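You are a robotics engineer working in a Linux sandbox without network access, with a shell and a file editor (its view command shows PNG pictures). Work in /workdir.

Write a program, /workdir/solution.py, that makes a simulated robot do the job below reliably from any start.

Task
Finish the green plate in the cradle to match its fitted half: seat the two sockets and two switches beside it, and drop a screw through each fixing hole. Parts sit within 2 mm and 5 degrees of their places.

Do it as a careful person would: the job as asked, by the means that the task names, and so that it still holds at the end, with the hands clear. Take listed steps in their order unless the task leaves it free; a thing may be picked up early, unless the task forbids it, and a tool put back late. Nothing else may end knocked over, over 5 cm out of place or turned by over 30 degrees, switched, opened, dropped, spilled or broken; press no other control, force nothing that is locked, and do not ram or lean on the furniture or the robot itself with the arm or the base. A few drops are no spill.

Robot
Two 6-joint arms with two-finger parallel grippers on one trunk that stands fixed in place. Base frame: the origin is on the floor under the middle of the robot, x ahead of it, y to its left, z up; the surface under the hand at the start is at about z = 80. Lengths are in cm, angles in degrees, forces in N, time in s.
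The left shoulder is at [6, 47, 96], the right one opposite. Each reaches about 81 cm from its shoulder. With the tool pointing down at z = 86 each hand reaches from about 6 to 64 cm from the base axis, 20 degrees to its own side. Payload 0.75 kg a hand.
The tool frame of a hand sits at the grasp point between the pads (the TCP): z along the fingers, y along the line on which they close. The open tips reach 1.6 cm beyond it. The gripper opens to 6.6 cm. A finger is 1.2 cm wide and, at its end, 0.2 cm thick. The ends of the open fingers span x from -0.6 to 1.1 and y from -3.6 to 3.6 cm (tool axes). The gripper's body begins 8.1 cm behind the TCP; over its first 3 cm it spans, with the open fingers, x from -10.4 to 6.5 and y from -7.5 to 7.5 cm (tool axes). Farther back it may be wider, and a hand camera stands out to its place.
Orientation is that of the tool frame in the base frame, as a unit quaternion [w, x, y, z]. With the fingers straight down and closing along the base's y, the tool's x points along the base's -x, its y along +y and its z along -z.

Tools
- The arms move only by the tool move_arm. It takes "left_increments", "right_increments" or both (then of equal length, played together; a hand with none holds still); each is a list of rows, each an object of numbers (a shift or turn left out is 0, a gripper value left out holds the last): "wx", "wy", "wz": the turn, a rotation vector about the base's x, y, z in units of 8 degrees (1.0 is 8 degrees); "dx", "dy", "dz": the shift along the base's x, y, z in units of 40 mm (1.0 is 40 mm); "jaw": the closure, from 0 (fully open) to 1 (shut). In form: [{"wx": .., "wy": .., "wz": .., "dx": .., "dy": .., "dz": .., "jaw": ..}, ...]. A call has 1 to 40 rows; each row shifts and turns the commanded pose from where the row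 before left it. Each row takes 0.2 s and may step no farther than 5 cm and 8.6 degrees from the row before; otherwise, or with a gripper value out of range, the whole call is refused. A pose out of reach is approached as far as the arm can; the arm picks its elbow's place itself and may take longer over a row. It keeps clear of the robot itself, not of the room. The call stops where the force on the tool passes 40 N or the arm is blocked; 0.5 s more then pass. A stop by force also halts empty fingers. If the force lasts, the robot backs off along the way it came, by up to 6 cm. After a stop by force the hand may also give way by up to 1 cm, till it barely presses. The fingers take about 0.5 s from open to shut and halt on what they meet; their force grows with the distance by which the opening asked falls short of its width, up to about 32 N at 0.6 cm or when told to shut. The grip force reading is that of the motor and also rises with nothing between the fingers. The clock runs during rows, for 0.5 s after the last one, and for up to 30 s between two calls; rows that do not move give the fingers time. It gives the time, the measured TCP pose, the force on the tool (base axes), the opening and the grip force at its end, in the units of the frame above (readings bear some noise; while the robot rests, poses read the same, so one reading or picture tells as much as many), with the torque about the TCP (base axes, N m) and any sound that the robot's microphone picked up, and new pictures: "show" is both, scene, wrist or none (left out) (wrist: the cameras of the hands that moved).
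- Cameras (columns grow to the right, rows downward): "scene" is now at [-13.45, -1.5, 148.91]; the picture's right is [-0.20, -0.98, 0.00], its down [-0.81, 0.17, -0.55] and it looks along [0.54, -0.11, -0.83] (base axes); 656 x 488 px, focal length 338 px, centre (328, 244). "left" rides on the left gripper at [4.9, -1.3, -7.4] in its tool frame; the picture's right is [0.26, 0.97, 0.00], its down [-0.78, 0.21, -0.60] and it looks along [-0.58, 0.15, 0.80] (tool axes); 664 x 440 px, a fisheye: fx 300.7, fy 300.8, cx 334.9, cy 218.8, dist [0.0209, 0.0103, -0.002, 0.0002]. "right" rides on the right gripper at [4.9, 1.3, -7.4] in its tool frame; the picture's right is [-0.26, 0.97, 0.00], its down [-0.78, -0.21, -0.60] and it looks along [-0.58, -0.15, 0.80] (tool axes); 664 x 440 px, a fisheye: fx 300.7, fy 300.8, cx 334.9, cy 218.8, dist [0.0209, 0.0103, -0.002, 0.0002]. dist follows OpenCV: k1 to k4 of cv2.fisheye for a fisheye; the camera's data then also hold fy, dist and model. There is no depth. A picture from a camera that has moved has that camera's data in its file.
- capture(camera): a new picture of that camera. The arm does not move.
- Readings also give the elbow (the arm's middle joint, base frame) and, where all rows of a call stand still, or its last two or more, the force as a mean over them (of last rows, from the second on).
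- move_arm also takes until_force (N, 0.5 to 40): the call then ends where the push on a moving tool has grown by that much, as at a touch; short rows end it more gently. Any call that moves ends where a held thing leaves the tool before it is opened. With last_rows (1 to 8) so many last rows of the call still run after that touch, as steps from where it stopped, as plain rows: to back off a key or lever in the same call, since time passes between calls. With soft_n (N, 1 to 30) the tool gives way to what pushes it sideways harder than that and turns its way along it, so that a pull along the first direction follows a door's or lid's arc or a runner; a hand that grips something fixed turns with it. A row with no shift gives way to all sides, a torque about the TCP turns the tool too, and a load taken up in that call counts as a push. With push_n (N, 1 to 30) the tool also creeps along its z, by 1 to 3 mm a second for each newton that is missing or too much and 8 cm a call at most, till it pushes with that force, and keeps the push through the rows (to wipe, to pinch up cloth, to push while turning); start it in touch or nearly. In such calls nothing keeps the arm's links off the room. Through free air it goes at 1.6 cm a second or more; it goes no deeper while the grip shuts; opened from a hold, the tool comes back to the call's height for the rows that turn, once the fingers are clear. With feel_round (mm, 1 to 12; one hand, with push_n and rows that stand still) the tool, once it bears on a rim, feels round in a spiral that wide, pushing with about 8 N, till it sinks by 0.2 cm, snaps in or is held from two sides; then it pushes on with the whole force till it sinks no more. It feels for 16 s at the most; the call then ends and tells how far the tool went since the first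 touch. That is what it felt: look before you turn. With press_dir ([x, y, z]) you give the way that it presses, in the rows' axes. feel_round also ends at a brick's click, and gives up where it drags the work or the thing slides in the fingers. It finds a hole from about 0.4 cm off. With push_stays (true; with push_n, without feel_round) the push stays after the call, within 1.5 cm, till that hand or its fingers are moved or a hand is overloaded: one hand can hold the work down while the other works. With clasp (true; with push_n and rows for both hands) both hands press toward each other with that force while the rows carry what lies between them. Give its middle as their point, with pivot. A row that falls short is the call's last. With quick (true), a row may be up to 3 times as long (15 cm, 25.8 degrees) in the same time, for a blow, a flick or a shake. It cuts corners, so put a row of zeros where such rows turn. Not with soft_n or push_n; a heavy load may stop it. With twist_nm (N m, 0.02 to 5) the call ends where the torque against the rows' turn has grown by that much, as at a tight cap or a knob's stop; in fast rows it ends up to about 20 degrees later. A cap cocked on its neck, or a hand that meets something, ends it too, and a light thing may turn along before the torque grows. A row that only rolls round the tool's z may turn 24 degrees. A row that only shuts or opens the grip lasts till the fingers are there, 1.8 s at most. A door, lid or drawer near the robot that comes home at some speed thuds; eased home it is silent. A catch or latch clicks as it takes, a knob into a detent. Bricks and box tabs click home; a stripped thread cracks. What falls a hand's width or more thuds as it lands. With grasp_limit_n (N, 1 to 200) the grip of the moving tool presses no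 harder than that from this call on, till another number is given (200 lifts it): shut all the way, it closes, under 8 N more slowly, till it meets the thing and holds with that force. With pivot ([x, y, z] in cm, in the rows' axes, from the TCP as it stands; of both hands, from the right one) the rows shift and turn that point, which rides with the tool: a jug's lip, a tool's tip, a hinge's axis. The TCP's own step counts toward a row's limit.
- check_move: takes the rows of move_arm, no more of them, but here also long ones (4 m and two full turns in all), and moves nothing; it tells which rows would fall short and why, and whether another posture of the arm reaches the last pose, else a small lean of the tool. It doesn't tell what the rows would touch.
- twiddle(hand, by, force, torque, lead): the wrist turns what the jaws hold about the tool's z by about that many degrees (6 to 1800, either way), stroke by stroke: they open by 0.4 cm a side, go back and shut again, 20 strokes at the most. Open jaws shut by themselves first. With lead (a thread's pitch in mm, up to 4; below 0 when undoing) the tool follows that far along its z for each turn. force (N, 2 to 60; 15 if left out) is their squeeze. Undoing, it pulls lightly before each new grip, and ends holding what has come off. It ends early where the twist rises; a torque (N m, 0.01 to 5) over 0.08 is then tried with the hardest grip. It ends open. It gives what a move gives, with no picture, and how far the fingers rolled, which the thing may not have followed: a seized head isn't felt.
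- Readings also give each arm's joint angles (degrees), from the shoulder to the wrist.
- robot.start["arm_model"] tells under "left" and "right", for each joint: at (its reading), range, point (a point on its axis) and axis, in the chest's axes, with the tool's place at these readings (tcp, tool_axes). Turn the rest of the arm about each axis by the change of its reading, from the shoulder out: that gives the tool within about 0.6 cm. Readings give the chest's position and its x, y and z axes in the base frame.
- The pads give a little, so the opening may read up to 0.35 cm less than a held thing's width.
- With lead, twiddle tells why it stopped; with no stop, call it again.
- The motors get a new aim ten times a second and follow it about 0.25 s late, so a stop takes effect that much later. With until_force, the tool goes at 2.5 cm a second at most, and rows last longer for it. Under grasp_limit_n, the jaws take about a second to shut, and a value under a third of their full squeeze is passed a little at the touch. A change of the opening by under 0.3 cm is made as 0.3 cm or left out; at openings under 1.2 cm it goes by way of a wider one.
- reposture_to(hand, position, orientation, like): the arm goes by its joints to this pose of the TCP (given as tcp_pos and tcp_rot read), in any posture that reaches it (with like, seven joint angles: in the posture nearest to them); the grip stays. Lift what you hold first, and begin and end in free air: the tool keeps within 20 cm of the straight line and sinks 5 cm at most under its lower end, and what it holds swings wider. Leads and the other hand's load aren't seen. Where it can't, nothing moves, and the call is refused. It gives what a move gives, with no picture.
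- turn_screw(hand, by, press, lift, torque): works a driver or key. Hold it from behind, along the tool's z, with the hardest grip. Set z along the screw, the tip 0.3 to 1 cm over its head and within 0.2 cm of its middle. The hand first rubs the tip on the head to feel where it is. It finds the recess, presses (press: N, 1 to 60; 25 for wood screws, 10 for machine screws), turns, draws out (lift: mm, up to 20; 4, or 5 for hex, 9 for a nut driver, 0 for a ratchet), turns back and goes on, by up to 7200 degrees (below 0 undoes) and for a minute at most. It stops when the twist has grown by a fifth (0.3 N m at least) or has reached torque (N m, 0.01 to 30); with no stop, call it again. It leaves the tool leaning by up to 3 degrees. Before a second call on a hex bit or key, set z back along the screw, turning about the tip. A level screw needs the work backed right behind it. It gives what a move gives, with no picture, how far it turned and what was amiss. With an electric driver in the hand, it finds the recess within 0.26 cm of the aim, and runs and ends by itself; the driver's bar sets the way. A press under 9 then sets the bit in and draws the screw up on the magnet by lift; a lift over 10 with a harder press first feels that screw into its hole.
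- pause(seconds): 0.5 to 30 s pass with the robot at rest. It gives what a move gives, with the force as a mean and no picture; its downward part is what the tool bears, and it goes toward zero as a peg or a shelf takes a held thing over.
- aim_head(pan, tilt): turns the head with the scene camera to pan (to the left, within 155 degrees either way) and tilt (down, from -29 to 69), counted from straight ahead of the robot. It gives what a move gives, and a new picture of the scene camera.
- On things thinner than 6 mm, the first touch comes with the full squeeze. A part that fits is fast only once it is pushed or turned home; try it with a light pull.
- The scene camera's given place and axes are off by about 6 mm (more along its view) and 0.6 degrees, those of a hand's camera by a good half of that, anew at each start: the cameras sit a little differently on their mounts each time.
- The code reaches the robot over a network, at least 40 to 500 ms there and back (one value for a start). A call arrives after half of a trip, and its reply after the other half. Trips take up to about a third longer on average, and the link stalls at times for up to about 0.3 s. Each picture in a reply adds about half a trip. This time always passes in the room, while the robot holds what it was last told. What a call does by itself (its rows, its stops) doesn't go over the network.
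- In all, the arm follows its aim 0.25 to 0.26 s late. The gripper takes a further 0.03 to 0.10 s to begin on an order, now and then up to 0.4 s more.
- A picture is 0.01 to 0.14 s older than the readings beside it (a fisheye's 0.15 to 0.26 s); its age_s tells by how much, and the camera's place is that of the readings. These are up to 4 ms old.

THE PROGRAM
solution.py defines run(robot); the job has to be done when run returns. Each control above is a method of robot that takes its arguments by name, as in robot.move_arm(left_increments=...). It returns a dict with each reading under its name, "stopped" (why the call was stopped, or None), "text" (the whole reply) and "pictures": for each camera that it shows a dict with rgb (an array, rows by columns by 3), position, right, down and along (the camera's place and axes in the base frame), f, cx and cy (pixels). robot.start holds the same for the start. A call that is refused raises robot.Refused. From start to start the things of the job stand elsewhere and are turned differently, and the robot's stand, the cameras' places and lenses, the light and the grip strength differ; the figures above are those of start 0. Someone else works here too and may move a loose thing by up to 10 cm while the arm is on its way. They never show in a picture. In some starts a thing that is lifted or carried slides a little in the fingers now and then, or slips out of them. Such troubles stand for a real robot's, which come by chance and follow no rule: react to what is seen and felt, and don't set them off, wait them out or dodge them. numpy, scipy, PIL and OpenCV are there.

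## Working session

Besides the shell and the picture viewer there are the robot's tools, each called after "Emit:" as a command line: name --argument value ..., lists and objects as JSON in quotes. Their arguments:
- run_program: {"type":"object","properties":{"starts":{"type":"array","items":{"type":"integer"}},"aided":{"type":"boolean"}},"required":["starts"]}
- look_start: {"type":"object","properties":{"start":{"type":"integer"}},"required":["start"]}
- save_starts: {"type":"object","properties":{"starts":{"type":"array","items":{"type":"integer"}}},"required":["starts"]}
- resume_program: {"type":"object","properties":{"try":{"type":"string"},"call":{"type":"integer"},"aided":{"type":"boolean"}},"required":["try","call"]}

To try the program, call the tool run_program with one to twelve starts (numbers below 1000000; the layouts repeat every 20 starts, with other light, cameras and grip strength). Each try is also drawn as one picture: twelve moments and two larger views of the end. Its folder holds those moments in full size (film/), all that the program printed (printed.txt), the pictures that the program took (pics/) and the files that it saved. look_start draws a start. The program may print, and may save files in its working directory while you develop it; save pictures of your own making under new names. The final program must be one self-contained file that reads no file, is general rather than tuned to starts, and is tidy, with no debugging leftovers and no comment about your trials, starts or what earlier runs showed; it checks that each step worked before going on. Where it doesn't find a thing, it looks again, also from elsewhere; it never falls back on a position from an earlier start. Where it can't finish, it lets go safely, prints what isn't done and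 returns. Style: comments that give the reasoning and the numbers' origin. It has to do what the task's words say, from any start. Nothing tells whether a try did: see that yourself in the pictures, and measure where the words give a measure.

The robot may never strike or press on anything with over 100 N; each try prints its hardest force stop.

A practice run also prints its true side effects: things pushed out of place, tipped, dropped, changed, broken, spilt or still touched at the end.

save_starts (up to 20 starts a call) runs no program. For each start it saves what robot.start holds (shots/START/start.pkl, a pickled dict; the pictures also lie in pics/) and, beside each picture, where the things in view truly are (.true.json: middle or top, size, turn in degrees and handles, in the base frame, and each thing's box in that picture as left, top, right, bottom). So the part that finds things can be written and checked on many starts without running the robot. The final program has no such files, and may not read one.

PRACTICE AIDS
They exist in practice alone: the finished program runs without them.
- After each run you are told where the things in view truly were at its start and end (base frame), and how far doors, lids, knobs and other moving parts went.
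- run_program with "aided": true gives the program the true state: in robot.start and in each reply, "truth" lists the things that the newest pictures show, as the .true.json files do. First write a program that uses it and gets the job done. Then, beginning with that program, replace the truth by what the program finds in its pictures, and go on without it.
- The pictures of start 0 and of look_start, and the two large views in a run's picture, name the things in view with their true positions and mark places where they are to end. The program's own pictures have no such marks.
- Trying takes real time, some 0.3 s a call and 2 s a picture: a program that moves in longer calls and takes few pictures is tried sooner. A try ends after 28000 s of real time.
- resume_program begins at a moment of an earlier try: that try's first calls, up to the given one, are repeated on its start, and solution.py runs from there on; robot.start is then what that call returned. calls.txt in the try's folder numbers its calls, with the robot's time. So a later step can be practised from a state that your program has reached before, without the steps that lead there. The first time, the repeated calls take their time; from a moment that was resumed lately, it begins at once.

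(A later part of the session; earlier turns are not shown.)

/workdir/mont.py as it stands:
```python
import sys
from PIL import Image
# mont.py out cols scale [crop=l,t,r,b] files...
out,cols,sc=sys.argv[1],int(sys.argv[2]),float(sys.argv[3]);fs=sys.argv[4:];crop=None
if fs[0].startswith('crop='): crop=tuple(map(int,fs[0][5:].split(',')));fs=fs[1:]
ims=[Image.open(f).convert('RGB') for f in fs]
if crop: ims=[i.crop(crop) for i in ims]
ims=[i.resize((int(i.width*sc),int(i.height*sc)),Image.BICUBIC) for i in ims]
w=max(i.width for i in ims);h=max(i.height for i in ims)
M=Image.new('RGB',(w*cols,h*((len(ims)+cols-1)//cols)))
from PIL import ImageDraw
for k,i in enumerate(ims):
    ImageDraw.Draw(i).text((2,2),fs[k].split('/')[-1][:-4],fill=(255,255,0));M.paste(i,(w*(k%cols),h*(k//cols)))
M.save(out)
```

```bash
cd /workdir && cat > t2.py <<'E'
from lib import *
np.set_printoptions(precision=2)
o=pickle.load(open('runs/010_start2/steps.pkl','rb'))
for x in o[::1][:40]: print(x[0].ljust(6),np.degrees(x[2]-x[1]),np.degrees(x[3]-x[2]),np.degrees(x[4]))
for x in o[40::5]: print(x[0].ljust(6),np.degrees(x[3]),np.degrees(x[3]-x[2]),np.degrees(x[4]))
L=pickle.load(open('runs/003_start0/log.pkl','rb'))
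print(type(L), L[0].keys() if isinstance(L[0],dict) else L[0])
for d in L[:2]: print(d['text'])
E
python3 t2.py
```

```text
wrist  [ 0.    0.    0.    0.08 -0.14  0.  ] [-0.   -0.04  0.09  0.2  -0.34  0.11] [ 0.32  0.69 -1.41 -0.08  0.39  0.6 ]
j2     [0.  0.8 0.  0.  0.  0. ] [ 0.01 -0.17 -0.01  0.42 -0.1   0.09] [ 0.32  0.76 -1.41 -0.08  0.39  0.6 ]
j2up   [ 0.   -0.59  0.    0.    0.    0.  ] [-0.01  0.18  0.02  0.42 -0.18  0.03] [ 0.32  0.76 -1.41 -0.08  0.39  0.6 ]
j46    [ 0.   0.   1.   0.  -1.3  0. ] [ 0.02 -0.03  0.3   0.39  0.08  0.09] [ 0.32  0.76 -1.53 -0.08  0.36  0.6 ]
j46up  [ 0.    0.   -1.4   0.    1.98  0.  ] [-0.    0.01 -0.25  0.2  -0.11  0.26] [ 0.32  0.76 -1.43 -0.08  0.4   0.6 ]
wrist  [ 0.    0.    0.   -1.98 -0.18  0.  ] [0.01 0.01 0.07 0.25 0.04 0.03] [ 0.32  0.76 -1.43 -0.18  0.39  0.6 ]
j2     [0.  0.8 0.  0.  0.  0. ] [-0.   -0.09 -0.03  0.32 -0.03  0.1 ] [ 0.32  0.79 -1.43 -0.18  0.39  0.6 ]
j2up   [ 0.   -0.87  0.    0.    0.    0.  ] [-0.02  0.17  0.02  0.34 -0.07  0.2 ] [ 0.32  0.73 -1.43 -0.18  0.39  0.6 ]
j46    [ 0.   0.   1.   0.  -1.3  0. ] [ 0.02  0.02  0.06  0.07 -0.13  0.2 ] [ 0.32  0.73 -1.45 -0.18  0.44  0.6 ]
j46up  [ 0.    0.   -0.88  0.    1.78  0.  ] [ 0.02 -0.    0.3   0.01 -0.31  0.01] [ 0.32  0.73 -1.57 -0.18  0.56  0.6 ]
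wrist  [ 0.    0.    0.   -0.53  0.55  0.  ] [-0.02  0.02 -0.01  0.11 -0.23  0.07] [ 0.32  0.73 -1.57 -0.22  0.65  0.6 ]
j2     [0.  0.8 0.  0.  0.  0. ] [-0.   -0.31  0.09  0.11 -0.01  0.03] [ 0.32  0.85 -1.57 -0.22  0.65  0.6 ]
j2up   [ 0.   -0.69  0.    0.    0.    0.  ] [-0.    0.49  0.07  0.31 -0.47 -0.  ] [ 0.32  0.85 -1.57 -0.22  0.65  0.6 ]
j46    [ 0.   0.   1.   0.  -1.3  0. ] [0.02 0.01 0.11 0.05 0.1  0.31] [ 0.32  0.85 -1.62 -0.22  0.61  0.6 ]
j46up  [ 0.    0.   -1.55  0.    1.66  0.  ] [-0.01  0.02  0.09  0.05 -0.34 -0.  ] [ 0.32  0.85 -1.65 -0.22  0.75  0.6 ]
wrist  [ 0.    0.    0.   -0.75  0.47  0.  ] [-0.02 -0.02  0.02  0.18 -0.02  0.09] [ 0.32  0.85 -1.65 -0.3   0.76  0.6 ]
j2     [0.  0.8 0.  0.  0.  0. ] [ 0.02 -0.13  0.05  0.17  0.23  0.19] [ 0.32  0.91 -1.65 -0.3   0.76  0.6 ]
j2up   [ 0.   -1.16  0.    0.    0.    0.  ] [-0.01  0.56 -0.08  0.07 -0.31 -0.01] [ 0.32  0.68 -1.65 -0.3   0.76  0.6 ]
j46    [ 0.   0.   1.   0.  -1.3  0. ] [ 0.01  0.01 -0.17  0.06  0.   -0.01] [ 0.32  0.68 -1.58 -0.3   0.76  0.6 ]
j46up  [ 0.    0.   -0.91  0.    1.27  0.  ] [ 0.    0.02  0.49  0.26 -0.46  0.01] [ 0.32  0.68 -1.78 -0.3   0.94  0.6 ]
wrist  [ 0.    0.    0.   -0.79  0.72  0.  ] [ 0.    0.02 -0.13 -0.07  0.06  0.15] [ 0.32  0.68 -1.78 -0.27  0.91  0.6 ]
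j2     [0.  0.8 0.  0.  0.  0. ] [-0.03 -0.56  0.02  0.15  0.32  0.39] [ 0.32  0.91 -1.78 -0.27  0.91  0.6 ]
j2up   [ 0.   -0.84  0.    0.    0.    0.  ] [ 0.05  0.27 -0.01  0.14  0.08  0.  ] [ 0.32  0.8  -1.78 -0.27  0.91  0.6 ]
j46    [ 0.   0.   1.   0.  -1.3  0. ] [-0.03 -0.01 -0.    0.18 -0.13  0.  ] [ 0.32  0.8  -1.78 -0.27  0.96  0.6 ]
j46up  [ 0.    0.   -1.37  0.    0.7   0.  ] [-0.    0.   -0.21  0.25  0.03  0.01] [ 0.32  0.8  -1.69 -0.27  0.96  0.6 ]
wrist  [ 0.    0.    0.   -0.48 -0.33  0.  ] [ 0.01  0.03  0.12  0.04 -0.37  0.14] [ 0.32  0.8  -1.69 -0.28  1.11  0.6 ]
j2     [0.  0.8 0.  0.  0.  0. ] [ 0.   -0.46  0.15  0.23  0.27  0.01] [ 0.32  0.99 -1.69 -0.28  1.11  0.6 ]
j2up   [ 0.   -0.63  0.    0.    0.    0.  ] [ 0.01  0.38 -0.06  0.29  0.14  0.01] [ 0.32  0.99 -1.69 -0.28  1.11  0.6 ]
j46    [ 0.   0.   1.   0.  -1.3  0. ] [-0.04  0.02  0.09  0.04  0.18 -0.03] [ 0.32  0.99 -1.73 -0.28  1.04  0.6 ]
j46up  [ 0.    0.   -1.1   0.    1.37  0.  ] [ 0.03 -0.04 -0.05 -0.01  0.1   0.03] [ 0.32  0.99 -1.71 -0.28  1.    0.6 ]
wrist  [ 0.    0.    0.   -0.57 -0.38  0.  ] [-0.03 -0.01  0.01  0.33 -0.01  0.08] [ 0.32  0.99 -1.71 -0.41  1.    0.6 ]
j2     [0.  0.8 0.  0.  0.  0. ] [ 0.01 -0.07 -0.   -0.05 -0.1   0.22] [ 0.32  1.01 -1.71 -0.41  1.    0.6 ]
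j2up   [ 0.   -1.09  0.    0.    0.    0.  ] [ 0.01  0.38  0.15 -0.01 -0.19  0.01] [ 0.32  0.86 -1.71 -0.41  1.    0.6 ]
j46    [ 0.   0.   1.   0.  -1.3  0. ] [-0.01  0.02  0.06 -0.01  0.18 -0.01] [ 0.32  0.86 -1.74 -0.41  0.93  0.6 ]
j46up  [ 0.    0.   -1.17  0.    1.7   0.  ] [ 0.02 -0.02  0.24 -0.17 -0.06  0.1 ] [ 0.32  0.86 -1.84 -0.41  0.95  0.6 ]
wrist  [ 0.    0.    0.   -0.17 -0.14  0.  ] [-0.    0.03 -0.04 -0.03 -0.08  0.09] [ 0.32  0.86 -1.84 -0.4   0.98  0.6 ]
j2     [0.  0.8 0.  0.  0.  0. ] [-0.01 -0.3   0.08  0.   -0.04 -0.  ] [ 0.32  0.98 -1.84 -0.4   0.98  0.6 ]
j2up   [ 0.  -0.9  0.   0.   0.   0. ] [ 0.01  0.23 -0.03 -0.07 -0.26  0.01] [ 0.32  0.89 -1.84 -0.4   0.98  0.6 ]
j46    [ 0.   0.   1.   0.  -1.3  0. ] [ 0.    0.03 -0.01  0.    0.31 -0.  ] [ 0.32  0.89 -1.83 -0.4   0.86  0.6 ]
j46up  [ 0.    0.   -1.24  0.    1.57  0.  ] [ 0.01 -0.04  0.19 -0.11 -0.32  0.03] [ 0.32  0.89 -1.91 -0.4   0.99  0.6 ]
wrist  [45.77 25.46 86.59  0.48 68.55 48.88] [ 0.03  0.01  0.02 -0.22 -0.14  0.27] [ 0.32  0.89 -1.91 -0.31  1.05  0.6 ]
wrist  [45.79 25.37 86.55  0.22 68.6  49.2 ] [-0.01  0.02 -0.03 -0.15 -0.02  0.17] [ 0.32  0.95 -1.99 -0.25  1.13  0.6 ]
wrist  [45.87 25.5  86.46  0.22 68.37 50.73] [ 0.03  0.   -0.01  0.02 -0.07  0.47] [ 0.32  1.09 -2.06 -0.26  1.3   0.6 ]
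wrist  [46.07 25.5  86.26  0.46 68.75 52.98] [ 0.06  0.01  0.03 -0.13 -0.    0.35] [ 0.32  1.24 -2.04 -0.21  1.42  0.6 ]
wrist  [  9.58  -0.47 123.9    1.82  57.14   8.94] [-0.17  0.02 -0.04  0.35 -0.13 -0.14] [ 0.84  1.28 -0.85 -1.5  -0.44  1.79]
wrist  [  8.62  -0.68 123.69   1.92  57.39   7.94] [-0.3  -0.04  0.02  0.22 -0.25 -0.25] [ 0.84  1.36 -0.68 -1.58 -0.39  1.79]
wrist  [  7.57  -0.9  123.94   1.66  57.7    6.5 ] [-0.36  0.02 -0.03  0.15  0.26 -0.41] [ 0.84  1.38 -0.64 -1.64 -0.55  1.79]
wrist  [  6.15  -0.8  123.79   1.45  57.18   4.61] [-0.43 -0.03  0.   -0.06 -0.1  -0.29] [ 0.84  1.31 -0.52 -1.62 -0.49  1.79]
wrist  [  4.69  -0.58 124.17   1.07  57.56   2.69] [-0.33 -0.03  0.02 -0.11  0.08 -0.22] [ 0.84  1.3  -0.55 -1.57 -0.56  1.79]
wrist  [  3.42  -0.56 123.66   1.59  57.46   1.11] [-0.14  0.01  0.    0.17  0.22 -0.36] [ 0.84  1.29 -0.36 -1.64 -0.8   1.79]
wrist  [  2.04  -0.35 123.99   1.74  57.6   -1.01] [-0.26  0.    0.04  0.35  0.02 -0.49] [ 0.84  1.32 -0.41 -1.78 -0.79  1.79]
wrist  [  0.59  -0.46 123.75   1.72  57.08  -2.8 ] [-0.21  0.01  0.03  0.05 -0.18 -0.32] [ 0.84  1.18 -0.28 -1.8  -0.89  1.79]
wrist  [ -0.79  -0.36 123.89   1.33  57.26  -4.47] [-0.36 -0.03 -0.01 -0.11  0.02 -0.55] [ 0.84  1.03 -0.25 -1.76 -1.    1.79]
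wrist  [ -2.24  -0.56 123.94   1.57  57.28  -6.7 ] [-0.34  0.03 -0.02  0.11  0.03 -0.53] [ 0.84  0.93 -0.2  -1.8  -1.03  1.79]
wrist  [ -3.61  -0.58 123.76   1.49  57.67  -8.76] [-0.31 -0.   -0.03  0.15  0.09 -0.5 ] [ 0.84  0.94 -0.23 -1.86 -1.23  1.79]
wrist  [ -5.38  -0.37 124.03   1.3   57.45 -11.51] [-0.54  0.   -0.02  0.06  0.03 -0.84] [ 0.84  0.99 -0.17 -1.89 -1.26  1.79]
<class 'list'> ('a', {'stopped': None, 'text': 'taken', 'taken': '', 'truth': [{'name': 'six amp socket', 'centre': [53.3, -0.4, 81.0], 'size': [4.5, 5.6, 2.1], 'yaw': 172.0, 'tilt': 0, 'foot_top_z': [80.0, 82.1]}, {'name': 'fixing screw', 'centre': [23.8, -28.4, 80.9], 'size': [0.6, 0.6, 1.8], 'yaw': 98.0, 'tilt': 0, 'foot_top_z': [80.0, 81.8]}, {'name': 'fixing screw', 'centre': [22.2, -32.7, 80.9], 'size': [0.6, 0.6, 1.8], 'yaw': -166.0, 'tilt': 0, 'foot_top_z': [80.0, 81.8]}, {'name': 'piano switch', 'centre': [37.0, 12.4, 81.2], 'size': [2.2, 5.6, 2.4], 'yaw': -2.0, 'tilt': 0, 'foot_top_z': [80.0, 82.4]}, {'name': 'fixing screw', 'centre': [27.6, -41.4, 80.9], 'size': [0.6, 0.6, 1.8], 'yaw': -108.0, 'tilt': 0, 'foot_top_z': [80.0, 81.8]}, {'name': 'fixing screw', 'centre': [30.4, -47.7, 80.9], 'size': [0.6, 0.6, 1.8], 'yaw': -25.0, 'tilt': 0, 'foot_top_z': [80.0, 81.8]}, {'name': 'piano switch', 'centre': [51.3, 19.0, 81.2], 'size': [2.2, 5.6, 2.4], 'yaw': -112.0, 'tilt': 0, 'foot_top_z': [80.0, 82.4]}, {'name': 'fixing screw', 'centre': [36.3, -32.3, 81.7], 'size': [0.6, 0.6, 1.8], 'yaw': -90.0, 'tilt': 0, 'foot_top_z': [80.8, 82.6]}, {'name': 'fixing screw', 'centre': [36.2, -28.8, 80.9], 'size': [0.6, 0.6, 1.8], 'yaw': -12.0, 'tilt': 0, 'foot_top_z': [80.0, 81.8]}, {'name': 'six amp socket', 'centre': [27.0, 9.4, 81.0], 'size': [4.5, 5.6, 2.1], 'yaw': -108.0, 'tilt': 0, 'foot_top_z': [80.0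, 82.1]}, {'name': 'fixing screw', 'centre': [36.3, -37.9, 81.7], 'size': [0.6, 0.6, 1.8], 'yaw': -90.0, 'tilt': 0, 'foot_top_z': [80.8, 82.6]}, {'name': 'fixing screw', 'centre': [36.3, -40.7, 81.7], 'size': [0.6, 0.6, 1.8], 'yaw': -90.0, 'tilt': 0, 'foot_top_z': [80.8, 82.6]}, {'name': 'half-fitted plate', 'centre': [37.8, -10.0, 82.4], 'size': [30.3, 7.8, 2.4], 'yaw': -90.0, 'tilt': 0, 'foot_top_z': [81.3, 83.6]}, {'name': 'cover plate', 'centre': [56.8, -28.4, 80.1], 'size': [16.4, 7.8, 0.3], 'yaw': 164.0, 'tilt': 0, 'foot_top_z': [80.0, 80.3]}, {'name': 'cover plate', 'centre': [73.5, -33.2, 84.7], 'size': [21.0, 7.8, 0.3], 'yaw': -127.0, 'tilt': 0, 'foot_top_z': [84.6, 84.9]}, {'name': 'narrow varnished back box', 'centre': [73.5, -33.2, 82.3], 'size': [20.7, 7.5, 4.6], 'yaw': -127.0, 'tilt': 0, 'foot_top_z': [80.0, 84.6]}], 'pictures': {'right': {'position': array([ 34.67, -15.82, 104.26]), 'right': array([ 0.24,  0.96, -0.1 ]), 'down': array([ 0.95, -0.22,  0.23]), 'along': array([ 0.2 , -0.15, -0.97]), 'f': 300.7, 'cx': 334.9, 'cy': 218.8, 'fy': 300.8, 'dist': array([ 0.02,  0.01, -0.  ,  0.  ]), 'model': 'fisheye', 'age_s': 0.213, 'rgb': array([[[1, 0, 0],
        [1, 1, 1],
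        [0, 0, 0],
        ...,
        [0, 0, 0],
        [0, 0, 0],
        [2, 0, 1]],

       [[0, 0, 0],
        [0, 0, 0],
        [0, 0, 0],
        ...,
        [0, 0, 0],
        [0, 1, 0],
        [0, 1, 1]],

       [[0, 0, 0],
        [0, 0, 0],
        [0, 0, 0],
        ...,
        [1, 0, 0],
        [1, 1, 1],
        [1, 1, 1]],

       ...,

       [[0, 0, 0],
        [0, 0, 0],
        [0, 0, 0],
        ...,
        [0, 0, 0],
        [0, 0, 0],
        [2, 2, 2]],

       [[0, 0, 0],
        [0, 0, 0],
        [0, 0, 0],
        ...,
        [0, 0, 0],
        [0, 0, 0],
        [1, 1, 0]],

       [[0, 0, 0],
        [0, 0, 0],
        [0, 0, 0],
        ...,
        [0, 0, 0],
        [0, 0, 0],
        [0, 0, 0]]], shape=(440, 664, 3), dtype=uint8)}}})Traceback (most recent call last):
  File "/workdir/t2.py", line 8, in <module>
    for d in L[:2]: print(d['text'])
                          ~^^^^^^^^
TypeError: tuple indices must be integers or slices, not str
```

```bash
cd /workdir && ls runs/007_start0 runs/008_start0; cat dev/j0.py; tail -30 runs/007_start0/solution.py 2>/dev/null; cat runs/008_start0/printed.txt | head -60 | cut -c1-200; python3 - <<'E'
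import pickle
o=pickle.load(open('/workdir/runs/007_start0/steps.pkl','rb'));print(len(o),o[0],o[50])
E
```

```text
runs/007_start0:
calls.txt
film
film.png
pics
printed.txt
solution.py
steps.pkl

runs/008_start0:
calls.txt
film
film.png
pics
printed.txt
solution.py
import glob
def joints(C,r,side='right'):
    qm=np.radians(np.array(r[side+'_joint angles'])[[0,1,3,4,5,6]]);p,R,J=C.fk(qm,True)
    e=np.r_[(r[side+'_tcp_pos']-p)/0.01,cv2.Rodrigues(q2R(r[side+'_tcp_rot'])@R.T)[0].ravel()/6e-4,np.zeros(6)]
    A=np.vstack([J[:3]/0.01,J[3:]/6e-4,np.eye(6)/5e-4])
    return qm+np.linalg.lstsq(A,e,rcond=None)[0],J
            p2,M2=s.C.fk(q)
            rows.append(dict(zip(['dx','dy','dz','wx','wy','wz','jaw'],map(float,np.r_[(p2-p)/4,np.degrees(Rot.from_matrix(M2@M.T).as_rotvec())/8,s.jaw]))));p,M=p2,M2
        for i in range(0,len(rows),40):
            s.last=s.r.move_arm(**{s.side+'_increments':rows[i:i+40]},**kw)
            if s.last['stopped']:
                print('STOP',s.last['stopped']);s.q=np.radians(np.array(s.last[s.side+'_joint angles'])[[0,1,3,4,5,6]]);return s.last
        s.q=qs[-1].copy();return s.last
    def go(s,p,R,jaw=None):
        if jaw is not None: s.jaw=jaw
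        q,ok=s.C.ik(np.array(p,float),R,s.q)
        if not ok: print('unreachable',p);return False
        n=int(np.ceil(np.degrees(np.abs(q-s.q).sum())/5))+1
        s.play([s.q+(q-s.q)*(i+1)/n for i in range(n)]+[q]*(4 if jaw is not None else 1));return True
    def snap(s,tag):
        r=s.r.capture(camera=s.side);d=dict(s.last);d.update(r);d['tag']=tag;d['side']=s.side;LOG.append(d)
def run(robot):
    R=JArm(robot,'right');L=JArm(robot,'left')
    L.go([30,40,105],ori());R.go([38,-24,92],ori(0,0))
    q0=R.q.copy();rng=np.random.default_rng(0);out=[]
    def rec(tag):
        r=dict(R.last);r.pop('pictures',None);r.pop('truth',None);out.append((tag,R.q.copy(),r))
    sg=np.array([1,1,1,1,1,1.])
    prof={'step':[-2,-2,-2,0],'ramp':[-2,-2,-1.6,-1.2,-.8,-.4,0],'slow':[-1.5,-1.5]+list(np.linspace(-1.2,0,9)),'ease':[-2,-2,-1,-.5,-.2,-.05,0],
      'dither':[a*(-1)**(k//2) for k,a in enumerate(np.repeat(np.linspace(1.2,0,9),2))],'short':[-1,-1,0]}
    for name,pr in prof.items():
        for i in range(16):
            q=q0+np.radians(rng.uniform(-.4,.4,6))
            R.play([q+np.radians(a)*sg for a in pr]);rec(name)
            if i%4==0: R.play([q]*3);rec(name+'_wait')
    pickle.dump(out,open('steps.pkl','wb'))
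{'stopped': None, 'text': 'every row is in reach', 'every row is in reach': '', 'truth': [{'name': 'six amp socket', 'centre': [53.3, -0.4, 81.0], 'size': [4.5, 5.6, 2.1], 'yaw': 172.0, 'tilt': 0, 'fo
{'stopped': None, 'text': 'right hand would fall short: row 1 (row 1: the arm is stretched; short by 70.3 cm and 0.0 degrees; no clear posture reaches the last pose from here)', 'right hand would fall
right hand would fall short: row 1 (row 1: the arm is stretched; short by 58.2 cm and 0.0 degrees; no clear posture reaches the last pose from here)
pre 14.8 [37.68, -23.9, 91.87] [35.8, 11.9, 0.0, 102.3, 0.6, 66.4, 33.3]
wz 0.001 rows 70.2 [37.61, -24.07, 91.93] [35.6, 11.7, 0.0, 102.5, 0.6, 66.5, 30.9]
pre 72.0 [37.63, -23.98, 91.94] [35.6, 11.7, 0.0, 102.5, 0.9, 66.4, 28.0]
wz 0.004 rows 85.8 [37.69, -23.99, 91.95] [35.6, 11.7, 0.0, 102.5, 0.7, 66.3, 26.7]
wz 0.004 calls 135.2 [37.67, -24.12, 91.94] [35.6, 11.7, 0.0, 102.5, 0.6, 66.5, 25.0]
pre 137.0 [37.59, -24.08, 91.96] [35.6, 11.7, 0.0, 102.5, 0.8, 66.6, 22.5]
wz 0.012 rows 141.6 [37.57, -24.11, 91.96] [35.6, 11.7, 0.0, 102.5, 0.8, 66.7, 20.1]
wz 0.012 calls 158.2 [37.58, -24.05, 91.95] [35.6, 11.6, 0.0, 102.4, 1.0, 66.6, 18.4]
pre 160.0 [38.71, -24.0, 92.39] [34.7, 12.6, 0.0, 100.2, 1.0, 67.3, 17.4]
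dx 0.001 rows 215.4 [38.72, -24.01, 92.39] [34.6, 12.6, 0.0, 100.2, 1.0, 67.3, 17.4]
pre 217.2 [39.89, -24.02, 92.34] [33.7, 14.3, 0.0, 97.8, 1.0, 68.1, 16.5]
dx 0.004 rows 231.1 [41.07, -24.07, 92.26] [32.8, 16.0, 0.0, 95.4, 1.0, 68.7, 15.1]
dx 0.004 calls 280.5 [42.29, -23.97, 92.27] [32.0, 17.9, 0.0, 92.5, 0.9, 69.7, 14.3]
pre 282.3 [43.45, -23.99, 92.3] [31.1, 19.6, 0.0, 89.8, 0.9, 70.7, 13.5]
dx 0.012 rows 286.9 [44.5, -23.99, 92.3] [30.5, 21.3, 0.0, 87.2, 0.9, 71.7, 12.8]
dx 0.012 calls 303.2 [45.57, -24.0, 92.23] [29.8, 23.1, 0.0, 84.5, 0.9, 72.6, 12.1]
120 ('step', array([ 0.62478677,  0.20409831,  1.77482215, -0.00619389,  1.15800818,
        0.62750496]), {'stopped': None, 'text': "time_s: 14.0\nleft_tcp_pos: [29.95, 40.01, 105.34]\nleft_tcp_rot: [-0.001, -0.003, 1.0, -0.003]\nleft_force: [3.7, -2.6, 1.0]\nleft_wrist_torque: [0.03, 0.07, 0.12]\nleft_opening: 6.61\nleft_grip_force: 0.0\nleft_joint angles: [15.9, -20.7, 0.0, 112.3, 0.4, 88.4, 16.2]\nleft_elbow: [1.2, 48.39, 126.22]\nright_tcp_pos: [38.56, -24.23, 93.04]\nright_tcp_rot: [0.01, -0.001, 1.0, 0.007]\nright_force: [0.8, -0.4, 2.7]\nright_wrist_torque: [-0.02, -0.08, 0.22]\nright_opening: 6.61\nright_grip_force: 0.2\nright_joint angles: [34.9, 10.8, 0.0, 101.4, 0.1, 66.4, 34.8]\nright_elbow: [15.41, -40.39, 124.4]\nright joints allow a turn about the tool's z of: [140.0, -210.0]\nchest position: [-0.01, 0.0, 96.01]\nchest axes: [[1.0, 0.0, 0.0], [0.0, 1.0, 0.0], [0.0, 0.0, 1.0]]\nhead pan, tilt: [-11.6, 56.3]", 'time_s': 14.0, 'left_tcp_pos': [29.95, 40.01, 105.34], 'left_tcp_rot': [-0.001, -0.003, 1.0, -0.003], 'left_force': [3.7, -2.6, 1.0], 'left_wrist_torque': [0.03, 0.07, 0.12], 'left_opening': 6.61, 'left_grip_force': 0.0, 'left_joint angles': [15.9, -20.7, 0.0, 112.3, 0.4, 88.4, 16.2], 'left_elbow':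 [1.2, 48.39, 126.22], 'right_tcp_pos': [38.56, -24.23, 93.04], 'right_tcp_rot': [0.01, -0.001, 1.0, 0.007], 'right_force': [0.8, -0.4, 2.7], 'right_wrist_torque': [-0.02, -0.08, 0.22], 'right_opening': 6.61, 'right_grip_force': 0.2, 'right_joint angles': [34.9, 10.8, 0.0, 101.4, 0.1, 66.4, 34.8], 'right_elbow': [15.41, -40.39, 124.4], "right joints allow a turn about the tool's z of": [140.0, -210.0], 'chest position': [-0.01, 0.0, 96.01], 'chest axes': [[1.0, 0.0, 0.0], [0.0, 1.0, 0.0], [0.0, 0.0, 1.0]], 'head pan, tilt': [-11.6, 56.3]}) ('slow', array([6.18447480e-01, 2.13777663e-01, 1.78543296e+00, 2.95008543e-04,
       1.15801186e+00, 6.23177844e-01]), {'stopped': None, 'text': "time_s: 105.9\nleft_tcp_pos: [29.95, 40.01, 105.34]\nleft_tcp_rot: [-0.001, -0.003, 1.0, -0.003]\nleft_force: [3.3, -3.4, 3.5]\nleft_wrist_torque: [0.07, 0.04, 0.13]\nleft_opening: 6.61\nleft_grip_force: 0.1\nleft_joint angles: [15.9, -20.7, 0.0, 112.3, 0.4, 88.4, 16.2]\nleft_elbow: [1.2, 48.39, 126.22]\nright_tcp_pos: [37.97, -24.52, 92.31]\nright_tcp_rot: [-0.002, 0.004, 1.0, 0.003]\nright_force: [0.5, -2.1, 1.8]\nright_wrist_torque: [-0.04, -0.09, 0.09]\nright_opening: 6.61\nright_grip_force: 0.0\nright_joint angles: [34.9, 11.1, 0.0, 102.5, 0.4, 66.4, 35.2]\nright_elbow: [15.49, -40.4, 124.3]\nright joints allow a turn about the tool's z of: [140.0, -210.0]\nchest position: [-0.01, 0.0, 96.01]\nchest axes: [[1.0, 0.0, 0.0], [0.0, 1.0, 0.0], [0.0, 0.0, 1.0]]\nhead pan, tilt: [-11.6, 56.3]", 'time_s': 105.9, 'left_tcp_pos': [29.95, 40.01, 105.34], 'left_tcp_rot': [-0.001, -0.003, 1.0, -0.003], 'left_force': [3.3, -3.4, 3.5], 'left_wrist_torque': [0.07, 0.04, 0.13], 'left_opening': 6.61, 'left_grip_force': 0.1, 'left_joint angles': [15.9, -20.7, 0.0, 112.3, 0.4, 88.4, 16.2], 'left_elbow':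 [1.2, 48.39, 126.22], 'right_tcp_pos': [37.97, -24.52, 92.31], 'right_tcp_rot': [-0.002, 0.004, 1.0, 0.003], 'right_force': [0.5, -2.1, 1.8], 'right_wrist_torque': [-0.04, -0.09, 0.09], 'right_opening': 6.61, 'right_grip_force': 0.0, 'right_joint angles': [34.9, 11.1, 0.0, 102.5, 0.4, 66.4, 35.2], 'right_elbow': [15.49, -40.4, 124.3], "right joints allow a turn about the tool's z of": [140.0, -210.0], 'chest position': [-0.01, 0.0, 96.01], 'chest axes': [[1.0, 0.0, 0.0], [0.0, 1.0, 0.0], [0.0, 0.0, 1.0]], 'head pan, tilt': [-11.6, 56.3]})
```

```bash
cd /workdir && df -h . | tail -1; du -sh runs; ls runs/006_start0/pics | head -5; python3 mont.py m.png 2 1 cal/8.png cal/12.png cal/38.png cal/42.png cal/18.png cal/2.png
```

```text
/dev/vda        252G  1.7G   80G   2% /
157M	runs
000_left.json
000_left.png
000_right.json
000_right.png
000_scene.json
```

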